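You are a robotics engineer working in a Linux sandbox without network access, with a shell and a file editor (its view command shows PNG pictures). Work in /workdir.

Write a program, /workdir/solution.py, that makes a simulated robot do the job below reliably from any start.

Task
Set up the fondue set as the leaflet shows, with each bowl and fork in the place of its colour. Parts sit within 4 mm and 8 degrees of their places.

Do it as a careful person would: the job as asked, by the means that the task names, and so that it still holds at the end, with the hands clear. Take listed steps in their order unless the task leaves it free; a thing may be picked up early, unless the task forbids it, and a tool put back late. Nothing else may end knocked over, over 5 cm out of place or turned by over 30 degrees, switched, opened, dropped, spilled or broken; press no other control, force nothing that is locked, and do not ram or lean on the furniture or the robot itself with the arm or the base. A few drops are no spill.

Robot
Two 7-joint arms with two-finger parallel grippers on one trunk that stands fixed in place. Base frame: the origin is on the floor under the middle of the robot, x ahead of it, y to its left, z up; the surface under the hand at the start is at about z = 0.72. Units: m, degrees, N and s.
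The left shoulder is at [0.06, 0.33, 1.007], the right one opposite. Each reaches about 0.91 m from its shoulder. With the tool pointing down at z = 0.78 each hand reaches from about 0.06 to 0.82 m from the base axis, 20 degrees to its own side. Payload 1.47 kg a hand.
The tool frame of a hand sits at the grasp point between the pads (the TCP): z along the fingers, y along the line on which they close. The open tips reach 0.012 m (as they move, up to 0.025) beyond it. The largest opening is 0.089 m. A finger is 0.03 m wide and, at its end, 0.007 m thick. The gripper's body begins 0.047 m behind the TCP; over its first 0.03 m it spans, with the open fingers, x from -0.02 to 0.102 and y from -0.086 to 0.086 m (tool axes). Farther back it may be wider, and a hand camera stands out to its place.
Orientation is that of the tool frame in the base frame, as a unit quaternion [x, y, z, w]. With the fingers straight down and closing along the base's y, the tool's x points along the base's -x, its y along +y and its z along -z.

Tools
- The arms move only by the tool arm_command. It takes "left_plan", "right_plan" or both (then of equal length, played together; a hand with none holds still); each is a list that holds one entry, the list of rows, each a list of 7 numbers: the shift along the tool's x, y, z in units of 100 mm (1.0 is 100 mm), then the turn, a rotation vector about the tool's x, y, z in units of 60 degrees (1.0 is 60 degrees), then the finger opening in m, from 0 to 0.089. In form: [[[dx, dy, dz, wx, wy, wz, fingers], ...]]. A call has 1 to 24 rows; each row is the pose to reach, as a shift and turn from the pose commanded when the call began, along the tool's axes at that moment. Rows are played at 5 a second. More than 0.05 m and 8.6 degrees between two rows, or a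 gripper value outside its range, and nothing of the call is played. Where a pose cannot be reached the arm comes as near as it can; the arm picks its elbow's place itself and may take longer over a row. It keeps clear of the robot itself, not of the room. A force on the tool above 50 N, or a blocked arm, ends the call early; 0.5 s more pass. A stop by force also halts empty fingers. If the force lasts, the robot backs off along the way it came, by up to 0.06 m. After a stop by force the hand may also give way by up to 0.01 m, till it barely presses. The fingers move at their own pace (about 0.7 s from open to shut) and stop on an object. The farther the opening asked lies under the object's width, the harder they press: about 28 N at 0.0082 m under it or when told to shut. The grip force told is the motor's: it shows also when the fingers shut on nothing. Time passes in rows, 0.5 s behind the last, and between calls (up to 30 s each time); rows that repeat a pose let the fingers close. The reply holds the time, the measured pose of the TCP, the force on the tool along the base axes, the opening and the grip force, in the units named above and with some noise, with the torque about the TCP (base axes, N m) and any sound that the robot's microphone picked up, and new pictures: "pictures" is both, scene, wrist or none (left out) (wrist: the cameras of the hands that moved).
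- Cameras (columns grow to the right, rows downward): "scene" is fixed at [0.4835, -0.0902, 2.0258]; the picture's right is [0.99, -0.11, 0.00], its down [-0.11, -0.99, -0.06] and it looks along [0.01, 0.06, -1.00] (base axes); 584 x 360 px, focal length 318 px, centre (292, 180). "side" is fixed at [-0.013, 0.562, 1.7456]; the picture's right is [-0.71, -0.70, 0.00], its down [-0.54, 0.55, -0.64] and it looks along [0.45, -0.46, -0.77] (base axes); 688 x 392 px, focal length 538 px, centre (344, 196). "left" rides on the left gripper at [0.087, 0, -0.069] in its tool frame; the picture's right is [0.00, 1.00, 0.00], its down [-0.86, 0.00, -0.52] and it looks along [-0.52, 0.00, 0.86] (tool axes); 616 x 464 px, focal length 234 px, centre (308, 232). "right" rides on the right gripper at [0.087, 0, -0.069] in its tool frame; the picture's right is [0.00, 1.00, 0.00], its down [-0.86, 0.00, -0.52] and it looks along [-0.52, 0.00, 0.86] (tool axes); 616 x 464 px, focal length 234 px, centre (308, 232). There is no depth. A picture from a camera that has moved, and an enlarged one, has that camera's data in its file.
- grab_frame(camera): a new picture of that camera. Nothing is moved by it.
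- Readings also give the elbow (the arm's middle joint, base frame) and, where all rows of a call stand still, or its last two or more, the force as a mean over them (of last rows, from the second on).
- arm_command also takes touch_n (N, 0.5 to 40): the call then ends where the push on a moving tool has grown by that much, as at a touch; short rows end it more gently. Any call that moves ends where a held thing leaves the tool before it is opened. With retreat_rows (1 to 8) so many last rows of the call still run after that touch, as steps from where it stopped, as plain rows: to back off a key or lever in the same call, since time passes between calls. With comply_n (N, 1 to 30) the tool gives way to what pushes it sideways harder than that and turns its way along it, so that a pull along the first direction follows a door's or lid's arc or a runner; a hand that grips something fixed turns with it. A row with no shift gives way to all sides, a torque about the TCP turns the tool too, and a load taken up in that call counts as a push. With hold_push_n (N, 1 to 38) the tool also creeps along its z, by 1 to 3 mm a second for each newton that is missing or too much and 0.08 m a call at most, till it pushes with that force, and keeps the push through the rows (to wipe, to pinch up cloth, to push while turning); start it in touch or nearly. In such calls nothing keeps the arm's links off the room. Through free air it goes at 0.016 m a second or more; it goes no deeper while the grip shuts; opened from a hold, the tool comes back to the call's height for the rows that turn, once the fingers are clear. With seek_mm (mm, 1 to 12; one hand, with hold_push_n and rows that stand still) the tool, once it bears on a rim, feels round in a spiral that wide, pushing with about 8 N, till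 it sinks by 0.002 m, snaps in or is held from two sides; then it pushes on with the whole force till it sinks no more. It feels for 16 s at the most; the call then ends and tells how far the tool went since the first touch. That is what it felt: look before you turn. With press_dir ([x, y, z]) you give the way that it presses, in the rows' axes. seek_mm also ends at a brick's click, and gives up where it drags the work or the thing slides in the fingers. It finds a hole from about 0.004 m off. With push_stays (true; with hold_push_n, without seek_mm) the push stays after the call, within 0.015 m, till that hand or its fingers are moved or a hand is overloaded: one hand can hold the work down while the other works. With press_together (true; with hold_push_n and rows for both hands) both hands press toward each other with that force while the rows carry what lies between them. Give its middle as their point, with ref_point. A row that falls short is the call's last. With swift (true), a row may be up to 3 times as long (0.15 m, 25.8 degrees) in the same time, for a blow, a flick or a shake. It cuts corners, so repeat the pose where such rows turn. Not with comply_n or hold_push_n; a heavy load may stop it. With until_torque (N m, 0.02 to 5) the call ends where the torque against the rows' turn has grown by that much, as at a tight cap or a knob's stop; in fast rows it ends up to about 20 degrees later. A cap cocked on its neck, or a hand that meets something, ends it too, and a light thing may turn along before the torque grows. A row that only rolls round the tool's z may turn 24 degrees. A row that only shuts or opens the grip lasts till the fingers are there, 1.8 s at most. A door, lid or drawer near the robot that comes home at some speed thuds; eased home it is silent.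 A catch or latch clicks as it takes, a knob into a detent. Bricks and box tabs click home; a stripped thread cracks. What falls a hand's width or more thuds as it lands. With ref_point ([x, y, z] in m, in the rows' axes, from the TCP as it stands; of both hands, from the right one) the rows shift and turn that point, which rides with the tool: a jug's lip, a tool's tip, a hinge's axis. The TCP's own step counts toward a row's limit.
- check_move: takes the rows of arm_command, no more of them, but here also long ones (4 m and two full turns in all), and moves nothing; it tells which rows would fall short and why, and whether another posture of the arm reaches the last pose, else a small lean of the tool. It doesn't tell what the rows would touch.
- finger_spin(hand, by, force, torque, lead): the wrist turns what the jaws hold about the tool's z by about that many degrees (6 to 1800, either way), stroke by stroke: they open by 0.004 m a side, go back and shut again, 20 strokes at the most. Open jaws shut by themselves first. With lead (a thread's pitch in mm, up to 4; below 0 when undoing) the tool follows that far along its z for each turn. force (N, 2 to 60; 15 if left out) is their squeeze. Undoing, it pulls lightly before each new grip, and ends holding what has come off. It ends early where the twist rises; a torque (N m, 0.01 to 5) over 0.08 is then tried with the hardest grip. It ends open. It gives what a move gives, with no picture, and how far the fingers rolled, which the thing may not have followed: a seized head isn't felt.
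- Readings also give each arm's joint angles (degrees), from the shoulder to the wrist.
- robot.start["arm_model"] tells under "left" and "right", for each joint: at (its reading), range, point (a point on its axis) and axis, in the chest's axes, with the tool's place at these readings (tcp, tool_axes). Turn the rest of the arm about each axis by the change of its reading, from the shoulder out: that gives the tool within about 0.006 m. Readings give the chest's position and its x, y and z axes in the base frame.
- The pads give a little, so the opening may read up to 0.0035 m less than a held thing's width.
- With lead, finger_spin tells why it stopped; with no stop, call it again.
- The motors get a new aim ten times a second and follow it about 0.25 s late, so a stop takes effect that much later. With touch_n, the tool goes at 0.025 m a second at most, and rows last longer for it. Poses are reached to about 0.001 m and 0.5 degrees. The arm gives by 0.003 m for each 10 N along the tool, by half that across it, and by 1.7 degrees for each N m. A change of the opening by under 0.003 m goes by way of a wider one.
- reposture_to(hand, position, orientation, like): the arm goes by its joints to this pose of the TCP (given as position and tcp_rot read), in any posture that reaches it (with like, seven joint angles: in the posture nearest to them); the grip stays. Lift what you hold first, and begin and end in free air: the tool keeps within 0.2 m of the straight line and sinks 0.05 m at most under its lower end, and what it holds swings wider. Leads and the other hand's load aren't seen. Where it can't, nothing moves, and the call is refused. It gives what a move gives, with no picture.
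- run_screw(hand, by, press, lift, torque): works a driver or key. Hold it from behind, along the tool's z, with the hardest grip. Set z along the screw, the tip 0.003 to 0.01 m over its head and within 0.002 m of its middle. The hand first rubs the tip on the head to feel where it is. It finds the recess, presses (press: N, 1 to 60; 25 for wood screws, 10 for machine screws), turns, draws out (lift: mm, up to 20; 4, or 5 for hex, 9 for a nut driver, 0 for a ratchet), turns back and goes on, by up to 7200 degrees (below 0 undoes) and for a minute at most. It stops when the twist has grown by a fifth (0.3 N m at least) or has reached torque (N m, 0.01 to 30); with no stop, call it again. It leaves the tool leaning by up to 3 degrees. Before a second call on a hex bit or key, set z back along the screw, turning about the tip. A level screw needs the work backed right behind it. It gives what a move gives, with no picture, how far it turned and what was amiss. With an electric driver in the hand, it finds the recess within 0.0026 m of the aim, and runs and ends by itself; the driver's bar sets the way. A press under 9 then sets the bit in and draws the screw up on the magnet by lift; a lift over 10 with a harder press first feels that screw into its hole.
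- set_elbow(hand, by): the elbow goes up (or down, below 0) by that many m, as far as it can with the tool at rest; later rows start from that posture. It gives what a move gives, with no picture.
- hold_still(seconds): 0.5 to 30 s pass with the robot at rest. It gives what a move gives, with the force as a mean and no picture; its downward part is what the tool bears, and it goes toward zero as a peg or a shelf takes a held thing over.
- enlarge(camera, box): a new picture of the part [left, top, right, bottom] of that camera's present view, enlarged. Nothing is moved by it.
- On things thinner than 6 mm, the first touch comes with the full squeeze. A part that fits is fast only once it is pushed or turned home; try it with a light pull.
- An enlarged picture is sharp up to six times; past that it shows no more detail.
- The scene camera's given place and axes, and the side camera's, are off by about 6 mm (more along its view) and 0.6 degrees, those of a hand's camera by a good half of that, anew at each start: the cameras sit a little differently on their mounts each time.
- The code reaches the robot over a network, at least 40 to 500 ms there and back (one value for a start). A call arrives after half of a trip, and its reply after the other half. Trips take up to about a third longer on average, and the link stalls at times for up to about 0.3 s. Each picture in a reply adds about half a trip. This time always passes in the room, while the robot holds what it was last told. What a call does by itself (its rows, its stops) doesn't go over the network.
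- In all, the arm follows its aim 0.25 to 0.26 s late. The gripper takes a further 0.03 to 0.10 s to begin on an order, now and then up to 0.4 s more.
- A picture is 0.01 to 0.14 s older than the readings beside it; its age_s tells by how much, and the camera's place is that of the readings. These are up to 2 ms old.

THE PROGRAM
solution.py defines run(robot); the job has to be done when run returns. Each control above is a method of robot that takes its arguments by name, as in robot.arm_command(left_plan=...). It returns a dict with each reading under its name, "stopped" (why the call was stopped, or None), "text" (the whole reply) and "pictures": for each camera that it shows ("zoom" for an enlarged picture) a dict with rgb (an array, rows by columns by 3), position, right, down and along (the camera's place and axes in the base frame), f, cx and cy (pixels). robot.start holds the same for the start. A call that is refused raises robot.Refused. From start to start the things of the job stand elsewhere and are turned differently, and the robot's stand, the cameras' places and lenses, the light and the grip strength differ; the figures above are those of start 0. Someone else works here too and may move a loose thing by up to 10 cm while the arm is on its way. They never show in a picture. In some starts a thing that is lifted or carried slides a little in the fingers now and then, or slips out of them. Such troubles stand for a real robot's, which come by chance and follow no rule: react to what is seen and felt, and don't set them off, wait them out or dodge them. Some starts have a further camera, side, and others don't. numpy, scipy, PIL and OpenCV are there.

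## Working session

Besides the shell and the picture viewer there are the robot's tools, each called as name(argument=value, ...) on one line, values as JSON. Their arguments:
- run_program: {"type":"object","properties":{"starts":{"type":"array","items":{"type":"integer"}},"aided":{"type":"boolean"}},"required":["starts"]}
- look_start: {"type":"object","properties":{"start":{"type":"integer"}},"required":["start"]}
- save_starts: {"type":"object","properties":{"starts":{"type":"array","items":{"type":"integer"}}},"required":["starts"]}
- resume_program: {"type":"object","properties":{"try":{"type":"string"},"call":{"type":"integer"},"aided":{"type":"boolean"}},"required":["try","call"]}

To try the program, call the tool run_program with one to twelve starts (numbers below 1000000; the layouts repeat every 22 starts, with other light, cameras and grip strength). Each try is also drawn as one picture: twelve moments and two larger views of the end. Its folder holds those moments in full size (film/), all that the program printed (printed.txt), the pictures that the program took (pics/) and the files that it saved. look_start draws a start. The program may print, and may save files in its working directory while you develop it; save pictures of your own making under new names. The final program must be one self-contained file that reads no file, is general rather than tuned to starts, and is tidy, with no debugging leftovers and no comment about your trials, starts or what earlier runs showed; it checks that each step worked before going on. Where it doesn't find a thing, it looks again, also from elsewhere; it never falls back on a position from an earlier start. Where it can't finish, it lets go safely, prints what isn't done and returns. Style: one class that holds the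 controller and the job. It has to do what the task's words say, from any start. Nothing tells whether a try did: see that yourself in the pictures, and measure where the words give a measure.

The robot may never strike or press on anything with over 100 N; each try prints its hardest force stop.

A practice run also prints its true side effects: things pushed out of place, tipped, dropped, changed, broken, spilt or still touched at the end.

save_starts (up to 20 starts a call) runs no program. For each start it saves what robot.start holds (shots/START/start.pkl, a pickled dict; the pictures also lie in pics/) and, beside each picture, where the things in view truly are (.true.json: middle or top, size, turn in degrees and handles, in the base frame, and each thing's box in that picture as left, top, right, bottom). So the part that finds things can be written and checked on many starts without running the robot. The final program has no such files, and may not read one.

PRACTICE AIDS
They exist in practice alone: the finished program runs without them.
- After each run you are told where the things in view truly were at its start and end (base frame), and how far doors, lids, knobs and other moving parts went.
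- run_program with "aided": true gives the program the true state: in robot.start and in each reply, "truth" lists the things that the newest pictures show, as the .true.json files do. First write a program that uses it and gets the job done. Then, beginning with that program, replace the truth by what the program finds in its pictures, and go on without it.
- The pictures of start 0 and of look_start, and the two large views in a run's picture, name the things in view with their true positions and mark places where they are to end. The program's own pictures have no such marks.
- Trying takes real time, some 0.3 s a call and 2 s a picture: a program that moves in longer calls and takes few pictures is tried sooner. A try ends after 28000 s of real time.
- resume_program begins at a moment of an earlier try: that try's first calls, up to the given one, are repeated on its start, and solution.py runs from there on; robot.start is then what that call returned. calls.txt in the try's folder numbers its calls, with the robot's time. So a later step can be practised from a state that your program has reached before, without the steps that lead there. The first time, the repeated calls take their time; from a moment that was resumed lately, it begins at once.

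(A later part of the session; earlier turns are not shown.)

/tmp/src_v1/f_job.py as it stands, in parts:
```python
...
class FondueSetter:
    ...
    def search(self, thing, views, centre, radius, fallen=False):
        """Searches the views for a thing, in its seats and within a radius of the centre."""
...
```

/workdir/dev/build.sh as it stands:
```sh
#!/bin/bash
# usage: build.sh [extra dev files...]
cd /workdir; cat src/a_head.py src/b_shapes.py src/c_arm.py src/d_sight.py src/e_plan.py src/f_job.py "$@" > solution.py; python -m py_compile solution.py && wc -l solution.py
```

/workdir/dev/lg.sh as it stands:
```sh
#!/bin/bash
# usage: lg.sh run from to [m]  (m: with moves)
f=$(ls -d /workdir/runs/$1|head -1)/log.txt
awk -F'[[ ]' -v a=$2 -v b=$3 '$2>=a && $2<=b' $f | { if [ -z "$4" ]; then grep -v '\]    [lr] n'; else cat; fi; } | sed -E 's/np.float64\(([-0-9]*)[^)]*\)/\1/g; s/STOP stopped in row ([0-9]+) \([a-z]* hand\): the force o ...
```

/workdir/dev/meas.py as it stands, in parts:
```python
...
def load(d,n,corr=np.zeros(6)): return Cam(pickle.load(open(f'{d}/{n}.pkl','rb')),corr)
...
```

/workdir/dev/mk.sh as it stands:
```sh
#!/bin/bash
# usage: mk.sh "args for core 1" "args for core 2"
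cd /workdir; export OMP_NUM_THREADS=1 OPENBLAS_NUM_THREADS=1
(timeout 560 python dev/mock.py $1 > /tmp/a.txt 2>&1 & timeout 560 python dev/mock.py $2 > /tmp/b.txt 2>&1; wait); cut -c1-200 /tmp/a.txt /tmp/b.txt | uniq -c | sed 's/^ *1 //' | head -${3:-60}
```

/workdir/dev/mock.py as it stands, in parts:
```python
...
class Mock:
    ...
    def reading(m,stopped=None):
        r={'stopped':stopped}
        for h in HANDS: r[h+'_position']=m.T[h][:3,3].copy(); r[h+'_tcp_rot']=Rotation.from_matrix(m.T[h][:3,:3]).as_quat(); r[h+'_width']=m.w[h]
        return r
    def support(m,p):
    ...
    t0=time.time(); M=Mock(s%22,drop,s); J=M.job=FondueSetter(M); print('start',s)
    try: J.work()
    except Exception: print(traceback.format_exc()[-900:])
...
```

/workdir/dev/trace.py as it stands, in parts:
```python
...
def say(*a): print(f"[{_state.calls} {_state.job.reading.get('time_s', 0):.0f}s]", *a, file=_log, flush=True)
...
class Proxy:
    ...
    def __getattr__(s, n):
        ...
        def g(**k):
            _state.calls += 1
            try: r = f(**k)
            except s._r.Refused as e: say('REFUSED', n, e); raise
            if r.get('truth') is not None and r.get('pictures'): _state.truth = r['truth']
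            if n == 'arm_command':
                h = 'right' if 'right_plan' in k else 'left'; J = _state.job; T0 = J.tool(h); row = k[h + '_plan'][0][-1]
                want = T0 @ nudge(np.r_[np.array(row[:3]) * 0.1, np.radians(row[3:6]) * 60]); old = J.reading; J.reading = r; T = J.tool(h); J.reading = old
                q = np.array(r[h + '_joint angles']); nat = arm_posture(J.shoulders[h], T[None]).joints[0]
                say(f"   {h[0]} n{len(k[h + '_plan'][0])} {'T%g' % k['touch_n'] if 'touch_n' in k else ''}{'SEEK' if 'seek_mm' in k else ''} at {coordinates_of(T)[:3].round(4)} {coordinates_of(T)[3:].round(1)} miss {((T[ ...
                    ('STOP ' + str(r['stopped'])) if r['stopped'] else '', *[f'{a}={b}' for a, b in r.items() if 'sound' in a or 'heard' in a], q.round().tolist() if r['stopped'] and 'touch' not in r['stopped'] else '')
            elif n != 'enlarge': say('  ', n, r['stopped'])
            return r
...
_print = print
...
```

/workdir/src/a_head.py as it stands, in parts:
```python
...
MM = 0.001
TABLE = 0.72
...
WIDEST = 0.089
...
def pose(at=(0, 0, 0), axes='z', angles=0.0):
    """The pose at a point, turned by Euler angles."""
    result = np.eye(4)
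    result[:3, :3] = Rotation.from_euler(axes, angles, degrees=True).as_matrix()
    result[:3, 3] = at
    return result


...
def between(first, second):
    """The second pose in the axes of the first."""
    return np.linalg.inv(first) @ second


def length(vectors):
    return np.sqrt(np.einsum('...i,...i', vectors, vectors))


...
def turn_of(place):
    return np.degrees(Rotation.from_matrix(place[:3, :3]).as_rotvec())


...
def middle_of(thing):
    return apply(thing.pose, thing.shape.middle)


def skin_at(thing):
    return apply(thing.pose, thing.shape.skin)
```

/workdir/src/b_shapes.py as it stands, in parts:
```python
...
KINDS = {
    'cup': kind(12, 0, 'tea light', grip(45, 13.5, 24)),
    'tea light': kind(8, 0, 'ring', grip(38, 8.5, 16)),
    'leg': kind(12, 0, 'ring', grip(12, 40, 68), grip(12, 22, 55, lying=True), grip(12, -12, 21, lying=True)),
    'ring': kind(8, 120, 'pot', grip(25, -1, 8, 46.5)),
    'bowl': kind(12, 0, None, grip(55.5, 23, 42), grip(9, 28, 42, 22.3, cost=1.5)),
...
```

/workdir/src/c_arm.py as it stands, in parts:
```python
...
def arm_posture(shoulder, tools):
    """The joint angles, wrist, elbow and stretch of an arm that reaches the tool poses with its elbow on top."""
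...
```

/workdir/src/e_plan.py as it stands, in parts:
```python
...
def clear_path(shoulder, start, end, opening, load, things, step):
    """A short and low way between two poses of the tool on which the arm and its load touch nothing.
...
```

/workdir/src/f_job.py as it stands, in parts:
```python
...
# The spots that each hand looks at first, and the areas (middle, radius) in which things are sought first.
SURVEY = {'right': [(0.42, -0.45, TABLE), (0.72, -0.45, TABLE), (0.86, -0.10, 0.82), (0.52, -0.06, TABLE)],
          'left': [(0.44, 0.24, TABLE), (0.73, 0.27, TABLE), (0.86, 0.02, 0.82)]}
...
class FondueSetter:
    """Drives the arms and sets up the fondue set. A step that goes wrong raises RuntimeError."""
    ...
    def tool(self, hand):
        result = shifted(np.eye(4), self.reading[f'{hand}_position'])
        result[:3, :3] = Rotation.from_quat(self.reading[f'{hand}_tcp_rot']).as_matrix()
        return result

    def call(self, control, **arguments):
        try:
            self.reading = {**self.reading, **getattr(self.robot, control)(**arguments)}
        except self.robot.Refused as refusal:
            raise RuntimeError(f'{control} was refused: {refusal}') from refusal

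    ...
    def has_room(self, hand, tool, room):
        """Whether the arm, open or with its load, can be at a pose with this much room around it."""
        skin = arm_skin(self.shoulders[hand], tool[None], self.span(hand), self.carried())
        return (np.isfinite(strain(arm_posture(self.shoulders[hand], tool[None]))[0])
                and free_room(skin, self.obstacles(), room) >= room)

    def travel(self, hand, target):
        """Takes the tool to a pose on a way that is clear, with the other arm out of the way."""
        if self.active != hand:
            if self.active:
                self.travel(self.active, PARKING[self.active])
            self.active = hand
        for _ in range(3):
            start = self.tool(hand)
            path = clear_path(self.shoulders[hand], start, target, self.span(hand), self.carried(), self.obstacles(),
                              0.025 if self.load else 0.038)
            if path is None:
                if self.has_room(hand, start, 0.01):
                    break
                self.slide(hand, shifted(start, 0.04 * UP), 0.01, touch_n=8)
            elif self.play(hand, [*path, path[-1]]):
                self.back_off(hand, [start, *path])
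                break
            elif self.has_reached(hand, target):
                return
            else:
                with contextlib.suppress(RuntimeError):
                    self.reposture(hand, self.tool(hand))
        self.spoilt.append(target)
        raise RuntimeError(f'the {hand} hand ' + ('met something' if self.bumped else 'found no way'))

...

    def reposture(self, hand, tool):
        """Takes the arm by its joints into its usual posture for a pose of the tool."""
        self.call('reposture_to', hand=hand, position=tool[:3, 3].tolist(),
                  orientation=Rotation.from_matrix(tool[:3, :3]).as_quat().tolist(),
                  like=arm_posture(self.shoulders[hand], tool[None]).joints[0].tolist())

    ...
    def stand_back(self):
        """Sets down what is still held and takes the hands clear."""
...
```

```bash
cd /workdir; W=200 dev/lg.sh 016_start3 92 97 m; echo; W=200 dev/lg.sh 016_start43 52 54 m; echo; W=200 dev/lg.sh 016_start27 257 259 m; echo;  W=200 dev/lg.sh 016_start33 57 60 m; echo; W=200 dev/lg.sh 015_start19 257 260 m
```

```text
92 r n21 at [.608 .100 .884] [9.9 20.5 0.5] miss [-2. -4.7 -1.1] 2.3 w 25.8 F [0.0, 0.0, -0.9] el 211 
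94 r n8 at [.609 .099 0.885] [9.9 20.6 0.3] miss [6.1 -55.3 19.6] 2.1 w 25.8 F [0.1, 0.0, 0.3] el 209 
95 reposture_to None
96 r n5 at [.604 .155 .865] [7.8 19.9 0.2] miss [0.5 0.7 0.5] 0.2 w 25.8 F [-0.2, -0.8, 0.5] el 3 
97 leg OK 0.81 moved [-0.3 -0.5 0.1] [.606 .155 .768] tilt 0.0 | err [-0.5 -0.9 0.2] t 0
97 seat leg rack False

52 l n13 T4 at [.513 .029 .783] [-98.5 20. -0.1] miss [1.4 -0.4 17.2] 0.2 w 45.3 F [-1.1, 0.2, 0.7] el 176 TOUCH r6
53 l n7 SEEK at [.511 .030 0.774] [-97.4 20.3 0.3] miss [-1.8 0.6 -9.9] 1.3 w 45.3 F [-0.2, -1.2, 4.4] el 180 
54 l n5 T4 at [.511 .030 .773] [-97.6 20.3 0.5] miss [0.1 0.1 7.] 0.2 w 45.3 F [0.9, -1.9, 0.5] el 180 TOUCH r3
54 set_in True left 0.0

257 l n22 T4 at [.503 -.005 .909] [-65.1 -0.3 0.2] miss [0.5 -0.5 20.] 0.3 w 12.8 F [-0.5, 0.3, 0.2] el 82 TOUCH r19
258 l n7 SEEK at [.504 -.005 .896] [-64.2 0.1 -0.4] miss [0.9 -0.3 -13.] 1.2 w 12.8 F [-4.7, 1.7, 4.9] el 77 
259 l n3 T4 at [.504 -.005 .896] [-64.5 -0. -0.4] miss [0.2 -0.3 7.1] 0.4 w 12.8 F [-1.9, 0.6, 0.7] el 77 TOUCH r2
259 set_in True left 0.1

57 l n14 T4 at [.535 -.027 .770] [-128.2 12.1 -0.6] miss [0.3 0.2 10.1] 0.2 w 45.4 F [-0.4, -0.3, 0.1] el 97 TOUCH r10
58 l n7 SEEK at [.530 -.029 .770] [-123.9 11.2 0.] miss [-5. -2.1 -0.6] 4.6 w 45.4 F [4.2, -0.3, 0.8] el 103 
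59 l n6 T4 at [.530 -.029 .770] [-1.239e+02 1.110e+01 1.000e-01] miss [0. 0. 9.5] 0.1 w 45.4 F [3.6, 0.9, 0.0] el 106 TOUCH r3
59 set_in True left 2.5
60 l n3 at [.528 -.029 .770] [-1.238e+02 1.160e+01 -1.000e-01] miss [-1.9 -0.5 0.1] 0.6 w 59.2 F [-0.1, 0.0, 0.8] el 104 

257 tea light OK 0.94 moved [-0.2 -0.3 -0.8] [.511 -.031 .755] tilt 1.1 | err [0.1 -1.4 -0.8] t 0
257 seat tea light cup True
257 DONE tea light
257 PLAN leg right lean 10 width 12 cost 0.11 to ('board', (2, 47, 12), 170)
258 r n20 at [0.518 .097 .845] [40.5 2.3 -0.6] miss [-5. -97.2 -17.8] 31.3 w 26.7 F [0.5, 0.6, -1.3] el 237 
259 reposture_to None
260 r n10 at [.522 .195 .864] [10.3 9.9 0.] miss [-0.1 0.2 0.5] 0.2 w 26.7 F [-0.1, -0.6, -0.6] el 13 
```

```bash
cd /workdir; python - <<'E'
p='src/f_job.py'; s=open(p).read()
s=s.replace('''        for _ in range(3):
            start = self.tool(hand)
            path = clear_path(''','''        for _ in range(3):
            self.raise_elbow(hand)
            start = self.tool(hand)
            path = clear_path(''')
s=s.replace('''            else:
                with contextlib.suppress(RuntimeError):
                    self.reposture(hand, self.tool(hand))
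        self.spoilt.append(target)''','''            elif self.has_room(hand, self.tool(hand), 0.05):
                self.reposture(hand, self.tool(hand))
        self.spoilt.append(target)''')
s=s.replace('''    def reposture(self, hand, tool):''','''    def raise_elbow(self, hand):
        """Brings an elbow that has swung aside back on top, where the planning expects it."""
        offset = arm_posture(self.shoulders[hand], self.tool(hand)[None]).elbow[0] - self.reading[f'{hand}_elbow']
        if length(offset) > 0.12 and offset[2] > 0.01:
            with contextlib.suppress(RuntimeError):
                self.call('set_elbow', hand=hand, by=float(offset[2]))

    def reposture(self, hand, tool):''')
s=s.replace("SURVEY = {'right': [(0.42, -0.45, TABLE)","SURVEY = {'right': [(0.43, -0.45, TABLE)")
open(p,'w').write(s)
p='dev/trace.py'; s=open(p).read()
s=s.replace("            elif n != 'enlarge': say('  ', n, r['stopped'])","""                if not r['stopped'] and 'seek_mm' not in k and length(T[:3, 3] - want[:3, 3]) > 0.008: say('SHORT', r['text'][:300].replace(chr(10), ' '), q.round().tolist())
            elif n == 'set_elbow':
                h = k['hand']; J = _state.job; T0 = J.tool(h); old = J.reading; J.reading = r; T = J.tool(h); J.reading = old; nat = arm_posture(J.shoulders[h], T[None]).elbow[0]
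                say('   set_elbow', round(k['by'], 3), r['stopped'], f"el {length(old[h + '_elbow'] - nat) / MM:.0f} -> {length(r[h + '_elbow'] - nat) / MM:.0f} tool moved {length(T[:3, 3] - T0[:3, 3]) / MM:.1f}")
            elif n != 'enlarge': say('  ', n, r['stopped'])""")
open(p,'w').write(s)
p='dev/mock.py'; s=open(p).read()
s=s.replace("r[h+'_width']=m.w[h]\n","r[h+'_width']=m.w[h]; r[h+'_elbow']=arm_posture(m.W.shoulders[h],m.T[h][None]).elbow[0]\n")
open(p,'w').write(s)
E
cat > dev/stress.py <<'E'


# ======== development: lets parts fall on the way, and goes on past parts that fail
_P, _KINDS = 0.6, tuple(KINDS)
_seen = set(); _S = Record(rng=None, tally=[])
_play = FondueSetter.play
def play(J, hand, poses, **o):
    if _S.rng is None: _S.rng = np.random.default_rng(int(abs(J.robot.start['pictures']['scene']['position'][0]) * 1e6))
    if J.load and not o and len(poses) > 6 and id(J.load.part) not in _seen:
        part = J.load.part; _seen.add(id(part))
        if part.kind in _KINDS and _S.rng.random() < _P:
            k = int(_S.rng.integers(1, len(poses) - 2))
            if k > 4: _play(J, hand, poses[:k - 3])
            way = poses[k - 3 if k > 4 else 0:k + 3]; steps = [between(J.tool(hand), p) for p in way]
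            rows = [np.r_[s[:3, 3] / 0.1, turn_of(s) / 60, 0.0 if i < len(way) - 3 else min(WIDEST, J.load.width + 0.03)].tolist() for i, s in enumerate(steps)]
            J.call('arm_command', **{f'{hand}_plan': [rows]}, pictures='none'); part.pose = J.tool(hand) @ np.linalg.inv(J.load.grasp.place)
            say('DROP', part.name, middle_of(part).round(3), f'foot {skin_at(part)[:, 2].min():.3f}'); _S.tally.append([part.name, _state.calls, None])
            J.call('hold_still', seconds=1)
            return _play(J, hand, [J.tool(hand)] * 4)
    return _play(J, hand, poses, **o)
FondueSetter.play = play
_set_up = FondueSetter.set_up
def set_up(J, part):
    needs = [p for p in J.parts if getattr(p, 'skipped', 0) and (p.name == part.carrier or part.kind == 'ring' and p.kind == 'leg')]
    try:
        if needs: raise RuntimeError('skipped')
        r = _set_up(J, part); res = 'ok'
    except RuntimeError as e:
        say('GIVEUP', part.name, e); part.skipped = part.done = True; r = not needs; res = 'FAIL'
        if J.load:
            with contextlib.suppress(RuntimeError): J.stand_back()
        if not needs and part.pose is None: part.pose = pose((2, 0, 0))
        if part.pose is None: part.pose = pose((2, 0, 0))
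    for t in _S.tally:
        if t[2] is None and t[0] == part.name: t[2] = f'{res} in {_state.calls - t[1]}'; say('RESULT', *t)
    return r
FondueSetter.set_up = set_up
_measure = FondueSetter.measure
FondueSetter.measure = lambda J, part, views: None if getattr(part, 'skipped', 0) else _measure(J, part, views)
print = lambda *a, **k: _print(*a, **k) if 'file' in k else say('PRINT', *a)
E
cat >> dev/trace.py <<'E'
def verdict(J):
    _state.calls += 1; T = J.robot._r.grab_frame(camera='scene').get('truth')
    if not T: return
    say('TRUTH', T)
E
sed -i 's/^    try: J.work()$/    try: J.work(); verdict(J)/' dev/trace.py
dev/mk.sh "19 3" "0 8"
```

```text
start 19
The fondue set is set up.
   232 calls 659s sim 97 pics, cpu 12s, wrong: []
start 3
The fondue set is set up.
   238 calls 692s sim 97 pics, cpu 8s, wrong: []
start 0
The fondue set is set up.
   248 calls 727s sim 97 pics, cpu 18s, wrong: []
start 8
The fondue set is set up.
   237 calls 683s sim 97 pics, cpu 10s, wrong: []
```

```bash
cd /workdir; dev/build.sh dev/trace.py dev/stress.py
```

```text
1663 solution.py
```

run_program(starts=[46,48,49,50,51,53,54,56], aided=true)

```text
start 46: the program ran to its end; ended at 3933 s after 1324 calls; force stops 0; side effects: none; picture: runs/017_start46/film.png
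truly, at the start (base frame, m): fondue board middle [0.543, -0.071, 0.779], turned -175.0 degrees; stand leg middle [0.415, 0.195, 0.768], turned -90.0 degrees; stand leg middle [0.47, 0.195, 0.768], turned -90.0 degrees; stand leg middle [0.525, 0.195, 0.768], turned -90.0 degrees; candle cup middle [0.336, -0.456, 0.732], turned -179.0 degrees; tea light middle [0.463, -0.606, 0.728], turned 92.0 degrees; pot ring middle [0.597, -0.278, 0.744], turned -90.0 degrees; fondue pot middle [0.455, -0.31, 0.758], turned 0.0 degrees; fondue lid middle [0.624, -0.477, 0.75], turned -127.0 degrees; red dip bowl middle [0.409, 0.284, 0.749], turned 88.0 degrees; red fondue fork middle [0.64, 0.245, 0.824], turned -90.0 degrees; yellow dip bowl middle [0.579, 0.402, 0.741], turned -24.0 degrees; yellow fondue fork middle [0.64, 0.345, 0.824], turned -90.0 degrees; green dip bowl middle [0.477, 0.375, 0.749], turned -178.0 degrees; green fondue fork middle [0.64, 0.195, 0.824], turned -90.0 degrees; blue dip bowl middle [0.671, 0.103, 0.741], turned -55.0 degrees
truly, at the end (base frame, m): fondue board middle [0.544, -0.072, 0.779], turned -175.0 degrees; stand leg middle [0.499, -0.032, 0.77], turned -74.0 degrees; stand leg middle [0.546, -0.099, 0.77], turned -71.0 degrees; stand leg middle [0.58, -0.025, 0.77], turned -72.0 degrees; candle cup middle [0.406, -0.187, 0.745], turned 162.0 degrees; tea light middle [0.463, -0.606, 0.728], turned 92.0 degrees; pot ring middle [0.542, -0.052, 0.804], turned -55.0 degrees; fondue pot middle [0.539, -0.021, 0.831], turned -175.0 degrees; fondue lid middle [0.543, -0.053, 0.875], turned -141.0 degrees; red dip bowl middle [0.649, 0.001, 0.753], turned 144.0 degrees; red fondue fork middle [0.623, -0.149, 0.83], turned -165.0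 degrees; yellow dip bowl middle [0.657, -0.083, 0.753], turned -19.0 degrees; yellow fondue fork middle [0.575, -0.154, 0.83], turned 98.0 degrees; green dip bowl middle [0.435, -0.103, 0.753], turned -168.0 degrees; green fondue fork middle [0.618, -0.075, 0.751], turned -165.0 degrees; blue dip bowl middle [0.426, -0.02, 0.753], turned -123.0 degrees
solution.py:1587: UserWarning: Gimbal lock detected. Setting third angle to zero since it is not possible to uniquely determine all angles.
  if after: after(self, r, *a, **k)

start 48: the program ran to its end; ended at 3947 s after 1208 calls; force stops 1, the hardest at 50 N; side effects: none; picture: runs/017_start48/film.png
truly, at the start (base frame, m): fondue board middle [0.667, -0.126, 0.779], turned -95.0 degrees; stand leg middle [0.515, 0.095, 0.768], turned -90.0 degrees; stand leg middle [0.57, 0.095, 0.768], turned -90.0 degrees; stand leg middle [0.625, 0.095, 0.768], turned -90.0 degrees; candle cup middle [0.453, -0.203, 0.732], turned -58.0 degrees; tea light middle [0.578, -0.658, 0.728], turned 14.0 degrees; pot ring middle [0.71, -0.383, 0.744], turned -86.0 degrees; fondue pot middle [0.57, -0.424, 0.758], turned 4.0 degrees; fondue lid middle [0.769, -0.554, 0.754], turned 73.0 degrees; red dip bowl middle [0.718, 0.312, 0.741], turned 147.0 degrees; red fondue fork middle [0.74, 0.145, 0.824], turned -90.0 degrees; yellow dip bowl middle [0.449, -0.049, 0.741], turned 39.0 degrees; yellow fondue fork middle [0.74, 0.245, 0.824], turned -90.0 degrees; green dip bowl middle [0.855, 0.244, 0.741], turned -37.0 degrees; green fondue fork middle [0.74, 0.095, 0.824], turned -90.0 degrees; blue dip bowl middle [0.438, 0.224, 0.741], turned 60.0 degrees
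truly, at the end (base frame, m): fondue board middle [0.667, -0.126, 0.779], turned -95.0 degrees; stand leg middle [0.658, -0.057, 0.75], turned -87.0 degrees; stand leg middle [0.621, 0.008, 0.748], turned -44.0 degrees; stand leg middle [0.694, -0.129, 0.77], turned -95.0 degrees; candle cup middle [0.647, -0.125, 0.744], turned -40.0 degrees; tea light middle [0.544, -0.477, 0.736], turned 133.0 degrees; pot ring middle [0.71, -0.383, 0.744], turned -86.0 degrees; fondue pot middle [0.57, -0.424, 0.758], turned 4.0 degrees; fondue lid middle [0.769, -0.554, 0.754], turned 73.0 degrees; red dip bowl middle [0.626, -0.019, 0.765], turned 96.0 degrees; red fondue fork middle [0.759, -0.062, 0.83], turned -93.0 degrees; yellow dip bowl middle [0.7, -0.017, 0.753], turned 34.0 degrees; yellow fondue fork middle [0.754, -0.11, 0.83], turned -97.0 degrees; green dip bowl middle [0.679, -0.24, 0.753], turned -12.0 degrees; green fondue fork middle [0.737, -0.161, 0.751], turned -13.0 degrees; blue dip bowl middle [0.596, -0.232, 0.753], turned 68.0 degrees
solution.py:1587: UserWarning: Gimbal lock detected. Setting third angle to zero since it is not possible to uniquely determine all angles.
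  if after: after(self, r, *a, **k)

start 49: the program ran to its end; ended at 1885 s after 607 calls; force stops 1, the hardest at 50 N; side effects: none; picture: runs/017_start49/film.png
truly, at the start (base frame, m): fondue board middle [0.586, -0.036, 0.779], turned 85.0 degrees; stand leg middle [0.396, 0.187, 0.768], turned -92.0 degrees; stand leg middle [0.451, 0.185, 0.768], turned -92.0 degrees; stand leg middle [0.506, 0.183, 0.768], turned -92.0 degrees; candle cup middle [0.328, -0.519, 0.732], turned 111.0 degrees; tea light middle [0.485, -0.438, 0.736], turned -90.0 degrees; pot ring middle [0.597, -0.278, 0.744], turned -90.0 degrees; fondue pot middle [0.368, -0.3, 0.755], turned 0.0 degrees; fondue lid middle [0.638, -0.484, 0.749], turned 179.0 degrees; red dip bowl middle [0.775, 0.291, 0.741], turned 1.0 degrees; red fondue fork middle [0.623, 0.229, 0.824], turned -92.0 degrees; yellow dip bowl middle [0.566, 0.249, 0.749], turned 26.0 degrees; yellow fondue fork middle [0.627, 0.329, 0.824], turned -92.0 degrees; green dip bowl middle [0.494, 0.409, 0.741], turned 140.0 degrees; green fondue fork middle [0.621, 0.179, 0.824], turned -92.0 degrees; blue dip bowl middle [0.351, 0.255, 0.745], turned -2.0 degrees
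truly, at the end (base frame, m): fondue board middle [0.585, -0.036, 0.779], turned 85.0 degrees; stand leg middle [0.518, 0.0, 0.75], turned -102.0 degrees; stand leg middle [0.625, -0.08, 0.77], turned -92.0 degrees; stand leg middle [0.489, 0.118, 0.726], turned -47.0 degrees; candle cup middle [0.604, -0.037, 0.744], turned 114.0 degrees; tea light middle [0.604, -0.037, 0.756], turned -85.0 degrees; pot ring middle [0.597, -0.278, 0.744], turned -90.0 degrees; fondue pot middle [0.368, -0.3, 0.755], turned 0.0 degrees; fondue lid middle [0.638, -0.484, 0.749], turned 179.0 degrees; red dip bowl middle [0.638, -0.153, 0.753], turned 97.0 degrees; red fondue fork middle [0.495, -0.101, 0.83], turned -43.0 degrees; yellow dip bowl middle [0.555, -0.146, 0.753], turned 37.0 degrees; yellow fondue fork middle [0.454, -0.045, 0.727], turned -9.0 degrees; green dip bowl middle [0.572, 0.077, 0.753], turned 154.0 degrees; green fondue fork middle [0.502, -0.006, 0.83], turned -19.0 degrees; blue dip bowl middle [0.656, 0.07, 0.753], turned 33.0 degrees

start 50: the program ran to its end; ended at 2620 s after 912 calls; force stops 0; side effects: none; picture: runs/017_start50/film.png
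truly, at the start (base frame, m): fondue board middle [0.508, -0.033, 0.779], turned -172.0 degrees; stand leg middle [0.419, 0.179, 0.768], turned -95.0 degrees; stand leg middle [0.474, 0.174, 0.768], turned -95.0 degrees; stand leg middle [0.529, 0.169, 0.768], turned -95.0 degrees; candle cup middle [0.588, -0.543, 0.732], turned 8.0 degrees; tea light middle [0.768, -0.318, 0.728], turned -162.0 degrees; pot ring middle [0.597, -0.278, 0.744], turned -90.0 degrees; fondue pot middle [0.394, -0.302, 0.758], turned -27.0 degrees; fondue lid middle [0.597, -0.406, 0.757], turned -90.0 degrees; red dip bowl middle [0.409, 0.318, 0.749], turned -81.0 degrees; red fondue fork middle [0.648, 0.208, 0.824], turned -95.0 degrees; yellow dip bowl middle [0.558, 0.237, 0.749], turned 129.0 degrees; yellow fondue fork middle [0.657, 0.307, 0.824], turned -95.0 degrees; green dip bowl middle [0.592, 0.328, 0.749], turned -172.0 degrees; green fondue fork middle [0.643, 0.158, 0.824], turned -95.0 degrees; blue dip bowl middle [0.336, 0.176, 0.741], turned 136.0 degrees
truly, at the end (base frame, m): fondue board middle [0.508, -0.033, 0.779], turned -172.0 degrees; stand leg middle [0.462, 0.005, 0.77], turned -37.0 degrees; stand leg middle [0.543, 0.016, 0.77], turned -92.0 degrees; stand leg middle [0.512, -0.059, 0.77], turned -94.0 degrees; candle cup middle [0.456, -0.401, 0.751], turned -3.0 degrees; tea light middle [0.768, -0.318, 0.728], turned -162.0 degrees; pot ring middle [0.534, -0.061, 0.748], turned -54.0 degrees; fondue pot middle [0.394, -0.302, 0.758], turned -27.0 degrees; fondue lid middle [0.597, -0.406, 0.757], turned -90.0 degrees; red dip bowl middle [0.61, 0.044, 0.753], turned -25.0 degrees; red fondue fork middle [0.592, -0.107, 0.83], turned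 -172.0 degrees; yellow dip bowl middle [0.622, -0.04, 0.753], turned 72.0 degrees; yellow fondue fork middle [0.543, -0.113, 0.83], turned -172.0 degrees; green dip bowl middle [0.401, -0.069, 0.753], turned -168.0 degrees; green fondue fork middle [0.592, -0.051, 0.759], turned -166.0 degrees; blue dip bowl middle [0.389, 0.014, 0.753], turned 140.0 degrees
solution.py:1587: UserWarning: Gimbal lock detected. Setting third angle to zero since it is not possible to uniquely determine all angles.
  if after: after(self, r, *a, **k)
solution.py:1046: UserWarning: Gimbal lock detected. Setting third angle to zero since it is not possible to uniquely determine all angles.
  path = clear_path(self.shoulders[hand], start, target, self.span(hand), self.carried(), self.obstacles(),

start 51: the program ran to its end; ended at 2540 s after 934 calls; force stops 0; side effects: none; picture: runs/017_start51/film.png
truly, at the start (base frame, m): fondue board middle [0.623, -0.027, 0.779], turned -179.0 degrees; stand leg middle [0.515, 0.195, 0.768], turned -90.0 degrees; stand leg middle [0.57, 0.195, 0.768], turned -90.0 degrees; stand leg middle [0.625, 0.195, 0.768], turned -90.0 degrees; candle cup middle [0.443, -0.259, 0.732], turned -134.0 degrees; tea light middle [0.439, -0.355, 0.728], turned 109.0 degrees; pot ring middle [0.711, -0.287, 0.744], turned -94.0 degrees; fondue pot middle [0.567, -0.309, 0.758], turned -4.0 degrees; fondue lid middle [0.704, -0.494, 0.749], turned -38.0 degrees; red dip bowl middle [0.744, 0.432, 0.741], turned -74.0 degrees; red fondue fork middle [0.74, 0.245, 0.824], turned -90.0 degrees; yellow dip bowl middle [0.434, 0.278, 0.741], turned -47.0 degrees; yellow fondue fork middle [0.74, 0.345, 0.824], turned -90.0 degrees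; green dip bowl middle [0.845, 0.356, 0.741], turned -37.0 degrees; green fondue fork middle [0.74, 0.195, 0.824], turned -90.0 degrees; blue dip bowl middle [0.528, 0.416, 0.741], turned 140.0 degrees
truly, at the end (base frame, m): fondue board middle [0.619, -0.027, 0.779], turned -179.0 degrees; stand leg middle [0.509, 0.129, 0.73], turned -49.0 degrees; stand leg middle [0.577, 0.015, 0.77], turned -88.0 degrees; stand leg middle [0.659, 0.018, 0.77], turned 173.0 degrees; candle cup middle [0.618, -0.007, 0.744], turned -108.0 degrees; tea light middle [0.618, -0.007, 0.756], turned 142.0 degrees; pot ring middle [0.711, -0.287, 0.744], turned -94.0 degrees; fondue pot middle [0.567, -0.309, 0.758], turned -4.0 degrees; fondue lid middle [0.704, -0.494, 0.749], turned -38.0 degrees; red dip bowl middle [0.73, 0.038, 0.753], turned -74.0 degrees; red fondue fork middle [0.693, -0.11, 0.83], turned -9.0 degrees; yellow dip bowl middle [0.731, -0.046, 0.753], turned -35.0 degrees; yellow fondue fork middle [0.645, -0.111, 0.83], turned 174.0 degrees; green dip bowl middle [0.507, -0.052, 0.753], turned -119.0 degrees; green fondue fork middle [0.6, -0.048, 0.751], turned -68.0 degrees; blue dip bowl middle [0.506, 0.032, 0.753], turned 136.0 degrees
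solution.py:1587: UserWarning: Gimbal lock detected. Setting third angle to zero since it is not possible to uniquely determine all angles.
  if after: after(self, r, *a, **k)
solution.py:1046: UserWarning: Gimbal lock detected. Setting third angle to zero since it is not possible to uniquely determine all angles.
  path = clear_path(self.shoulders[hand], start, target, self.span(hand), self.carried(), self.obstacles(),

start 53: the program ran to its end; ended at 5354 s after 1833 calls; force stops 0; side effects: fd fork red on the floor; fd bowl yellow was dropped, not set down; fd leg2 was dropped, not set down; fd leg0 was dropped, not set down; fd bowl blue was dropped, not set down; picture: runs/017_start53/film.png
truly, at the start (base frame, m): fondue board middle [0.479, -0.025, 0.779], turned 11.0 degrees; stand leg middle [0.415, 0.195, 0.768], turned -90.0 degrees; stand leg middle [0.47, 0.195, 0.768], turned -90.0 degrees; stand leg middle [0.525, 0.195, 0.768], turned -90.0 degrees; candle cup middle [0.535, -0.403, 0.74], turned 129.0 degrees; tea light middle [0.47, -0.542, 0.728], turned -76.0 degrees; pot ring middle [0.613, -0.294, 0.744], turned -90.0 degrees; fondue pot middle [0.339, -0.278, 0.75], turned 0.0 degrees; fondue lid middle [0.666, -0.463, 0.754], turned -138.0 degrees; red dip bowl middle [0.348, 0.175, 0.741], turned 37.0 degrees; red fondue fork middle [0.64, 0.245, 0.824], turned -90.0 degrees; yellow dip bowl middle [0.472, 0.251, 0.749], turned 167.0 degrees; yellow fondue fork middle [0.64, 0.345, 0.824], turned -90.0 degrees; green dip bowl middle [0.582, 0.281, 0.749], turned -119.0 degrees; green fondue fork middle [0.64, 0.195, 0.824], turned -90.0 degrees; blue dip bowl middle [0.84, 0.307, 0.741], turned -129.0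 degrees
truly, at the end (base frame, m): fondue board middle [0.479, -0.025, 0.779], turned 11.0 degrees; stand leg middle [0.527, -0.06, 0.77], turned -15.0 degrees; stand leg middle [0.473, 0.094, 0.758], turned -89.0 degrees; stand leg middle [0.447, -0.076, 0.77], turned 115.0 degrees; candle cup middle [0.497, -0.151, 0.742], turned 142.0 degrees; tea light middle [0.47, -0.542, 0.728], turned -76.0 degrees; pot ring middle [0.613, -0.294, 0.744], turned -90.0 degrees; fondue pot middle [0.339, -0.278, 0.75], turned 0.0 degrees; fondue lid middle [0.666, -0.463, 0.754], turned -138.0 degrees; red dip bowl middle [0.381, -0.109, 0.753], turned 40.0 degrees; red fondue fork middle [0.186, 0.484, 0.007], turned -84.0 degrees; yellow dip bowl middle [0.364, -0.026, 0.753], turned 159.0 degrees; yellow fondue fork middle [0.439, 0.053, 0.83], turned 10.0 degrees; green dip bowl middle [0.584, 0.019, 0.753], turned -146.0 degrees; green fondue fork middle [0.577, 0.149, 0.727], turned 88.0 degrees; blue dip bowl middle [0.6, -0.064, 0.753], turned -128.0 degrees
solution.py:1587: UserWarning: Gimbal lock detected. Setting third angle to zero since it is not possible to uniquely determine all angles.
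  if after: after(self, r, *a, **k)
solution.py:1046: UserWarning: Gimbal lock detected. Setting third angle to zero since it is not possible to uniquely determine all angles.
  path = clear_path(self.shoulders[hand], start, target, self.span(hand), self.carried(), self.obstacles(),

start 54: the program ran to its end; ended at 3658 s after 1391 calls; force stops 0; side effects: none; picture: runs/017_start54/film.png
truly, at the start (base frame, m): fondue board middle [0.604, -0.022, 0.779], turned -98.0 degrees; stand leg middle [0.536, 0.234, 0.768], turned -90.0 degrees; stand leg middle [0.591, 0.234, 0.768], turned -90.0 degrees; stand leg middle [0.646, 0.234, 0.768], turned -90.0 degrees; candle cup middle [0.39, -0.501, 0.732], turned -96.0 degrees; tea light middle [0.611, -0.546, 0.728], turned 166.0 degrees; pot ring middle [0.647, -0.278, 0.744], turned -90.0 degrees; fondue pot middle [0.404, -0.352, 0.749], turned -94.0 degrees; fondue lid middle [0.499, -0.521, 0.741], turned 0.0 degrees; red dip bowl middle [0.64, 0.394, 0.749], turned 3.0 degrees; red fondue fork middle [0.761, 0.284, 0.824], turned -90.0 degrees; yellow dip bowl middle [0.421, 0.338, 0.741], turned 68.0 degrees; yellow fondue fork middle [0.761, 0.384, 0.824], turned -90.0 degrees; green dip bowl middle [0.389, 0.067, 0.741], turned -60.0 degrees; green fondue fork middle [0.761, 0.234, 0.824], turned -90.0 degrees; blue dip bowl middle [0.629, 0.3, 0.749], turned 33.0 degrees
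truly, at the end (base frame, m): fondue board middle [0.603, -0.024, 0.779], turned -98.0 degrees; stand leg middle [0.566, 0.022, 0.77], turned -34.0 degrees; stand leg middle [0.63, -0.027, 0.77], turned -88.0 degrees; stand leg middle [0.554, -0.058, 0.77], turned -76.0 degrees; candle cup middle [0.584, -0.021, 0.744], turned -97.0 degrees; tea light middle [0.584, -0.021, 0.756], turned 171.0 degrees; pot ring middle [0.558, -0.062, 0.76], turned -103.0 degrees; fondue pot middle [0.404, -0.352, 0.749], turned -94.0 degrees; fondue lid middle [0.499, -0.521, 0.741], turned 0.0 degrees; red dip bowl middle [0.558, 0.095, 0.753], turned 2.0 degrees; red fondue fork middle [0.698, 0.036, 0.83], turned -98.0 degrees; yellow dip bowl middle [0.641, 0.083, 0.753], turned -15.0 degrees; yellow fondue fork middle [0.684, -0.059, 0.83], turned -41.0 degrees; green dip bowl middle [0.61, -0.138, 0.753], turned -111.0 degrees; green fondue fork middle [0.744, 0.092, 0.727], turned 9.0 degrees; blue dip bowl middle [0.522, -0.135, 0.762], turned -82.0 degrees
solution.py:1587: UserWarning: Gimbal lock detected. Setting third angle to zero since it is not possible to uniquely determine all angles.
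  if after: after(self, r, *a, **k)
solution.py:1046: UserWarning: Gimbal lock detected. Setting third angle to zero since it is not possible to uniquely determine all angles.
  path = clear_path(self.shoulders[hand], start, target, self.span(hand), self.carried(), self.obstacles(),

start 56: the program ran to its end; ended at 2008 s after 665 calls; force stops 0; side effects: none; picture: runs/017_start56/film.png
truly, at the start (base frame, m): fondue board middle [0.492, -0.031, 0.779], turned -87.0 degrees; stand leg middle [0.415, 0.195, 0.768], turned -90.0 degrees; stand leg middle [0.47, 0.195, 0.768], turned -90.0 degrees; stand leg middle [0.525, 0.195, 0.768], turned -90.0 degrees; candle cup middle [0.5, -0.526, 0.732], turned -90.0 degrees; tea light middle [0.706, -0.277, 0.728], turned -9.0 degrees; pot ring middle [0.597, -0.278, 0.744], turned -90.0 degrees; fondue pot middle [0.425, -0.342, 0.758], turned 44.0 degrees; fondue lid middle [0.636, -0.473, 0.75], turned 25.0 degrees; red dip bowl middle [0.327, 0.128, 0.741], turned 111.0 degrees; red fondue fork middle [0.64, 0.245, 0.824], turned -90.0 degrees; yellow dip bowl middle [0.803, 0.256, 0.741], turned 162.0 degrees; yellow fondue fork middle [0.64, 0.345, 0.824], turned -90.0 degrees; green dip bowl middle [0.542, 0.403, 0.745], turned 93.0 degrees; green fondue fork middle [0.64, 0.195, 0.824], turned -90.0 degrees; blue dip bowl middle [0.555, 0.296, 0.749], turned -52.0 degrees
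truly, at the end (base frame, m): fondue board middle [0.492, -0.031, 0.779], turned -87.0 degrees; stand leg middle [0.451, -0.075, 0.77], turned -87.0 degrees; stand leg middle [0.519, -0.03, 0.77], turned -115.0 degrees; stand leg middle [0.446, 0.007, 0.77], turned -87.0 degrees; candle cup middle [0.473, -0.032, 0.744], turned -88.0 degrees; tea light middle [0.472, -0.032, 0.756], turned -34.0 degrees; pot ring middle [0.473, -0.032, 0.804], turned -87.0 degrees; fondue pot middle [0.441, -0.035, 0.831], turned -83.0 degrees; fondue lid middle [0.473, -0.032, 0.875], turned 29.0 degrees; red dip bowl middle [0.423, 0.076, 0.753], turned 123.0 degrees; red fondue fork middle [0.563, -0.072, 0.751], turned -174.0 degrees; yellow dip bowl middle [0.507, 0.081, 0.753], turned -176.0 degrees; yellow fondue fork middle [0.576, -0.002, 0.83], turned 50.0 degrees; green dip bowl middle [0.52, -0.142, 0.753], turned 103.0 degrees; green fondue fork middle [0.579, -0.05, 0.83], turned -86.0 degrees; blue dip bowl middle [0.437, -0.147, 0.753], turned -41.0 degrees
solution.py:1587: UserWarning: Gimbal lock detected. Setting third angle to zero since it is not possible to uniquely determine all angles.
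  if after: after(self, r, *a, **k)
solution.py:1046: UserWarning: Gimbal lock detected. Setting third angle to zero since it is not possible to uniquely determine all angles.
  path = clear_path(self.shoulders[hand], start, target, self.span(hand), self.carried(), self.obstacles(),
```

```bash
cd /workdir; for s in 46 48 49 50 51 53 54 56; do echo "== $s $(tail -1 runs/017_start$s/log.txt | cut -c1-60)"; grep -E "RESULT|GIVEUP" runs/017_start$s/log.txt | sed -E 's/^\[([0-9]+) [0-9]+s\]/\1/; s/GIVEUP (.*) the .* could not be set in its place/GIVEUP \1/' | grep -v skipped | tr '\n' ';' | sed 's/RESULT //g'; echo; done; grep -h set_elbow runs/017*/log.txt | sed -E 's/.*set_elbow//' | awk 'NR%25==0' | head -12;  grep -c set_elbow runs/017*/log.txt | tr '\n' ' '; grep -h SHORT runs/017*/log.txt | cut -c1-300 | head
```

```text
== 46 [1324 3933s] real 4456s cpu 1098s
480 GIVEUP cup;480 cup 55 FAIL in 425;585 ring 555 ok in 30;617 blue bowl 602 ok in 15;664 green bowl 633 ok in 31;737 red bowl 699 ok in 38;801 blue fork 753 ok in 48;966 GIVEUP green fork;966 green fork 817 FAIL in 149;1129 yellow fork 985 ok in 144;1178 red fork 1147 ok in 31;1317 lid 1289 ok in 28;
== 48 [1208 3946s] real 4079s cpu 961s
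86 cup 71 ok in 15;140 GIVEUP tea light;140 tea light 101 FAIL in 39;530 GIVEUP leg;530 leg 178 FAIL in 352;813 GIVEUP leg;813 leg 546 FAIL in 267;861 blue bowl 835 ok in 26;928 yellow bowl 898 ok in 30;998 GIVEUP red bowl;1100 GIVEUP green fork;1100 green fork 1067 FAIL in 33;1173 yellow fork 1117 ok in 56;
== 49 [607 1884s] real 2922s cpu 747s
156 GIVEUP leg;156 leg 95 FAIL in 61;236 GIVEUP leg;243 leg 197 FAIL in 46;303 blue bowl 276 ok in 27;353 yellow bowl 339 ok in 14;399 red bowl 368 ok in 31;470 green fork 435 ok in 35;521 GIVEUP yellow fork;521 yellow fork 487 FAIL in 34;596 red fork 539 ok in 57;
== 50 [912 2619s] real 3089s cpu 698s
146 GIVEUP cup;146 cup 53 FAIL in 93;229 leg 202 ok in 27;500 GIVEUP ring;500 ring 245 FAIL in 255;545 blue bowl 516 ok in 29;623 green bowl 561 ok in 62;708 yellow bowl 640 ok in 68;752 red bowl 725 ok in 27;809 blue fork 769 ok in 40;858 GIVEUP green fork;858 green fork 826 FAIL in 32;
== 51 [934 2540s] real 3137s cpu 713s
295 GIVEUP leg;295 leg 140 FAIL in 155;411 leg 342 ok in 69;515 blue bowl 487 ok in 28;581 green bowl 531 ok in 50;639 yellow bowl 597 ok in 42;685 red bowl 656 ok in 29;750 blue fork 701 ok in 49;798 GIVEUP green fork;798 green fork 769 FAIL in 29;855 yellow fork 814 ok in 41;920 red fork 872 ok in 48;
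== 53 [1833 5354s] real 5217s cpu 1553s
531 GIVEUP cup;531 cup 65 FAIL in 466;1374 GIVEUP leg;1374 leg 548 FAIL in 826;1417 leg 1390 ok in 27;1463 leg 1433 ok in 30;1506 blue bowl 1480 ok in 26;1569 yellow bowl 1540 ok in 29;1644 blue fork 1602 ok in 42;1697 GIVEUP green fork;1697 green fork 1662 FAIL in 35;1736 GIVEUP yellow fork;1741 yellow fork 1715 FAIL in 26;1820 GIVEUP red fork;1820 red fork 1758 FAIL in 62;
== 54 [1391 3658s] real 3686s cpu 789s
149 leg 115 ok in 34;231 leg 199 ok in 32;914 GIVEUP ring;914 ring 350 FAIL in 564;1011 GIVEUP blue bowl;1025 blue bowl 930 FAIL in 95;1079 green bowl 1042 ok in 37;1175 yellow bowl 1095 ok in 80;1260 blue fork 1210 ok in 50;1307 GIVEUP green fork;1307 green fork 1276 FAIL in 31;1348 GIVEUP yellow fork;1358 yellow fork 1322 FAIL in 36;
== 56 [665 2007s] real 2622s cpu 578s
104 tea light 73 ok in 31;176 leg 127 ok in 49;301 green bowl 275 ok in 26;380 red bowl 351 ok in 29;466 GIVEUP blue fork;466 blue fork 395 FAIL in 71;558 yellow fork 498 ok in 60;611 GIVEUP red fork;611 red fork 577 FAIL in 34;
 0.099 None el 205 -> 48 tool moved 1.3
 0.052 None el 174 -> 60 tool moved 0.7
 0.027 None el 126 -> 56 tool moved 0.3
 0.223 None el 368 -> 41 tool moved 0.6
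 0.141 None el 286 -> 50 tool moved 0.2
 0.085 None el 170 -> 37 tool moved 1.3
 0.135 None el 287 -> 75 tool moved 0.4
 0.158 None el 303 -> 46 tool moved 1.0
 0.049 None el 186 -> 97 tool moved 0.3
 0.052 None el 145 -> 34 tool moved 0.5
 0.064 None el 187 -> 40 tool moved 1.5
 0.092 None el 213 -> 46 tool moved 1.5
runs/017_start46/log.txt:74 runs/017_start48/log.txt:64 runs/017_start49/log.txt:24 runs/017_start50/log.txt:57 runs/017_start51/log.txt:64 runs/017_start53/log.txt:149 runs/017_start54/log.txt:111 runs/017_start56/log.txt:24 [152 567s] SHORT time_s: 568.3 left_position: [0.3295, 0.5501, 1.1197] left_tcp_rot: [0.966, 0.259, 0.002, -0.001] left_ft_force: [0.2, 0.3, 0.3] left_moment: [0.02, -0.01, -0.01] left_width: 0.0887 left_gripper_force: 0.0 left_joint angles: [-4.3, -27.8, -25.3, 115.1, -11.7, 90.2, 2.9] left_elbow: 
[818 2866s] SHORT time_s: 2871.1 left_position: [0.5134, -0.1286, 0.9889] left_tcp_rot: [0.948, -0.014, 0.319, 0.008] left_ft_force: [0.7, -0.7, 0.1] left_moment: [0.04, -0.02, 0.02] left_width: 0.0889 left_gripper_force: 0.1 left_joint angles: [175.1, -59.1, -88.2, 97.0, -96.3, 88.1, 91.6] left_elb
[362 1123s] SHORT time_s: 1124.2 left_position: [0.6248, 0.1445, 0.749] left_tcp_rot: [0.793, -0.609, 0.001, 0.003] left_ft_force: [3.4, 0.2, 10.6] left_mean force: [2.25, 0.38, 8.43] left_moment: [-0.07, 0.28, -0.01] left_width: 0.0678 left_gripper_force: 27.4 left_joint angles: [-135.5, -46.0, 148
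[364 1126s] SHORT time_s: 1128.0 left_position: [0.617, 0.1439, 0.771] left_tcp_rot: [0.79, -0.613, -0.004, 0.001] left_ft_force: [-0.1, -0.1, -1.4] left_moment: [-0.01, 0.01, 0.03] left_width: 0.0888 left_gripper_force: 0.0 left_joint angles: [-133.2, -43.0, 146.1, 97.2, 30.0, 49.7, -75.6] left_elb
[374 1165s] SHORT time_s: 1167.4 left_position: [0.6207, 0.1426, 0.7825] left_tcp_rot: [0.617, 0.787, 0.0, 0.001] left_ft_force: [0.5, 0.1, -0.2] left_moment: [-0.04, -0.01, -0.01] left_width: 0.076 left_gripper_force: 28.0 left_joint angles: [-135.5, -40.9, 148.9, 97.1, 26.5, 49.3, 105.8] left_elbo
[164 611s] SHORT time_s: 614.1 left_position: [0.3306, 0.5487, 1.1208] left_tcp_rot: [0.966, 0.258, 0.001, -0.002] left_ft_force: [-0.4, 0.2, -0.6] left_moment: [0.02, 0.01, -0.01] left_width: 0.0888 left_gripper_force: 0.1 left_joint angles: [-133.1, 53.2, 133.0, 111.8, -38.0, 106.5, 31.6] left_elb
[848 2738s] SHORT time_s: 2739.3 left_position: [0.6057, 0.6639, 0.9514] left_tcp_rot: [0.915, -0.366, 0.158, 0.063] left_ft_force: [-0.5, 0.7, 0.1] left_moment: [-0.05, -0.03, 0.0] left_width: 0.0888 left_gripper_force: 0.1 left_joint angles: [-175.3, -64.5, 92.5, 73.5, 83.2, 102.0, -110.1] left_el
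[378 869s] SHORT time_s: 870.2 left_position: [0.3294, 0.5499, 1.1207] left_tcp_rot: [0.966, 0.257, 0.0, -0.002] left_ft_force: [-0.3, 0.0, 0.6] left_moment: [0.03, 0.02, 0.0] left_width: 0.089 left_gripper_force: 0.1 left_joint angles: [-127.8, 58.0, 133.2, 111.1, -41.6, 110.6, 35.3] left_elbow: [-
[591 1503s] SHORT time_s: 1506.7 left_position: [0.2165, 0.3975, 0.9325] left_tcp_rot: [0.778, -0.561, 0.231, 0.165] left_ft_force: [0.1, 0.1, 0.8] left_moment: [-0.01, 0.03, 0.0] left_width: 0.089 left_gripper_force: 0.1 left_joint angles: [-174.1, 86.9, 123.6, 163.3, -24.4, 89.4, -77.9] left_elbow
[911 2466s] SHORT time_s: 2469.1 left_position: [0.2215, 0.3936, 0.9434] left_tcp_rot: [0.787, -0.553, 0.224, 0.155] left_ft_force: [-0.1, -0.7, 0.1] left_moment: [0.0, -0.02, 0.02] left_width: 0.089 left_gripper_force: 0.1 left_joint angles: [-172.5, 87.4, 127.0, 163.1, -23.0, 89.1, -74.4] left_elb
```

```bash
cd /workdir; for f in runs/017*/log.txt; do grep -B1 -H SHORT $f | grep -v SHORT | grep -v '^--' | sed -E 's/runs.017_start//; s/.log.txt//; s/ +/ /g' | cut -c1-150; done; python - <<'E'
import re,glob
for R in ('015','016','017'):
    n=b=0
    for f in glob.glob(f'/workdir/runs/{R}*/log.txt'):
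        for l in open(f):
            m=re.search(r'\[([-0-9., ]+)\]\s*$',l)
            if m and 'STOP' in l:
                q=[float(x) for x in m[1].split(',')]
                if len(q)==7: n+=1; b+=abs(q[2])>100
    print(R,n,b)
E
```

```text
48-[152 567s] r n6 at [0.6489 0.0501 0.8811] [29.6 9.9 -0.1] miss [ 25.2 -44.4 17.4] 0.4 w 25.6 F [-0.5, 0.2, -0.9] el 175 
48-[818 2866s] l n24 at [ 0.5134 -0.1286 0.9889] [-1.5 37.2 -0.4] miss [15.1 21.5 0.3] 10.3 w 88.9 F [0.7, -0.7, 0.1] el 214 
51-[362 1123s] l n3 at [0.6248 0.1445 0.749 ] [-75. 0.3 -0.2] miss [4.1 0.4 8.3] 0.5 w 67.8 F [3.4, 0.2, 10.6] el 89 
51-[364 1126s] l n5 T15 at [0.617 0.1439 0.771 ] [-75.6 -0.3 -0.4] miss [-3.2 -1.1 -8.2] 0.5 w 88.8 F [-0.1, -0.1, -1.4] el 85 
51-[374 1165s] l n6 T20 at [0.6207 0.1426 0.7825] [ 1.038e+02 -1.000e-01 -1.000e-01] miss [-4.7 -2.6 -7. ] 1.1 w 76.0 F [0.5, 0.1, -0.2] el 76 
53-[164 611s] r n16 at [ 0.5973 -0.7011 0.8573] [ 0.9 -0.8 -0.2] miss [-24. 1.7 4. ] 11.1 w 58.4 F [0.1, -0.5, -0.4] el 185 
53-[848 2738s] l n8 at [0.6057 0.6639 0.9514] [-43.6 19.6 0. ] miss [ -3.6 -16.7 -4.4] 6.2 w 88.8 F [-0.5, 0.7, 0.1] el 174 
54-[378 869s] r n4 at [0.6392 0.0354 0.9159] [-23.4 38.3 -0.1] miss [ -5.7 -14.5 9. ] 12.4 w 88.8 F [-0.1, 0.5, 0.0] el 216 
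54-[591 1503s] l n20 at [0.2165 0.3975 0.9325] [-71.6 33. 0.2] miss [ 63.3 -40. 49.1] 13.8 w 89.0 F [0.1, 0.1, 0.8] el 355 
54-[911 2466s] l n20 at [0.2215 0.3936 0.9434] [-70.3 31.6 0.3] miss [ 75.7 -49.6 59.8] 16.3 w 89.0 F [-0.1, -0.7, 0.1] el 351 
015 126 22
016 243 34
017 248 56
```

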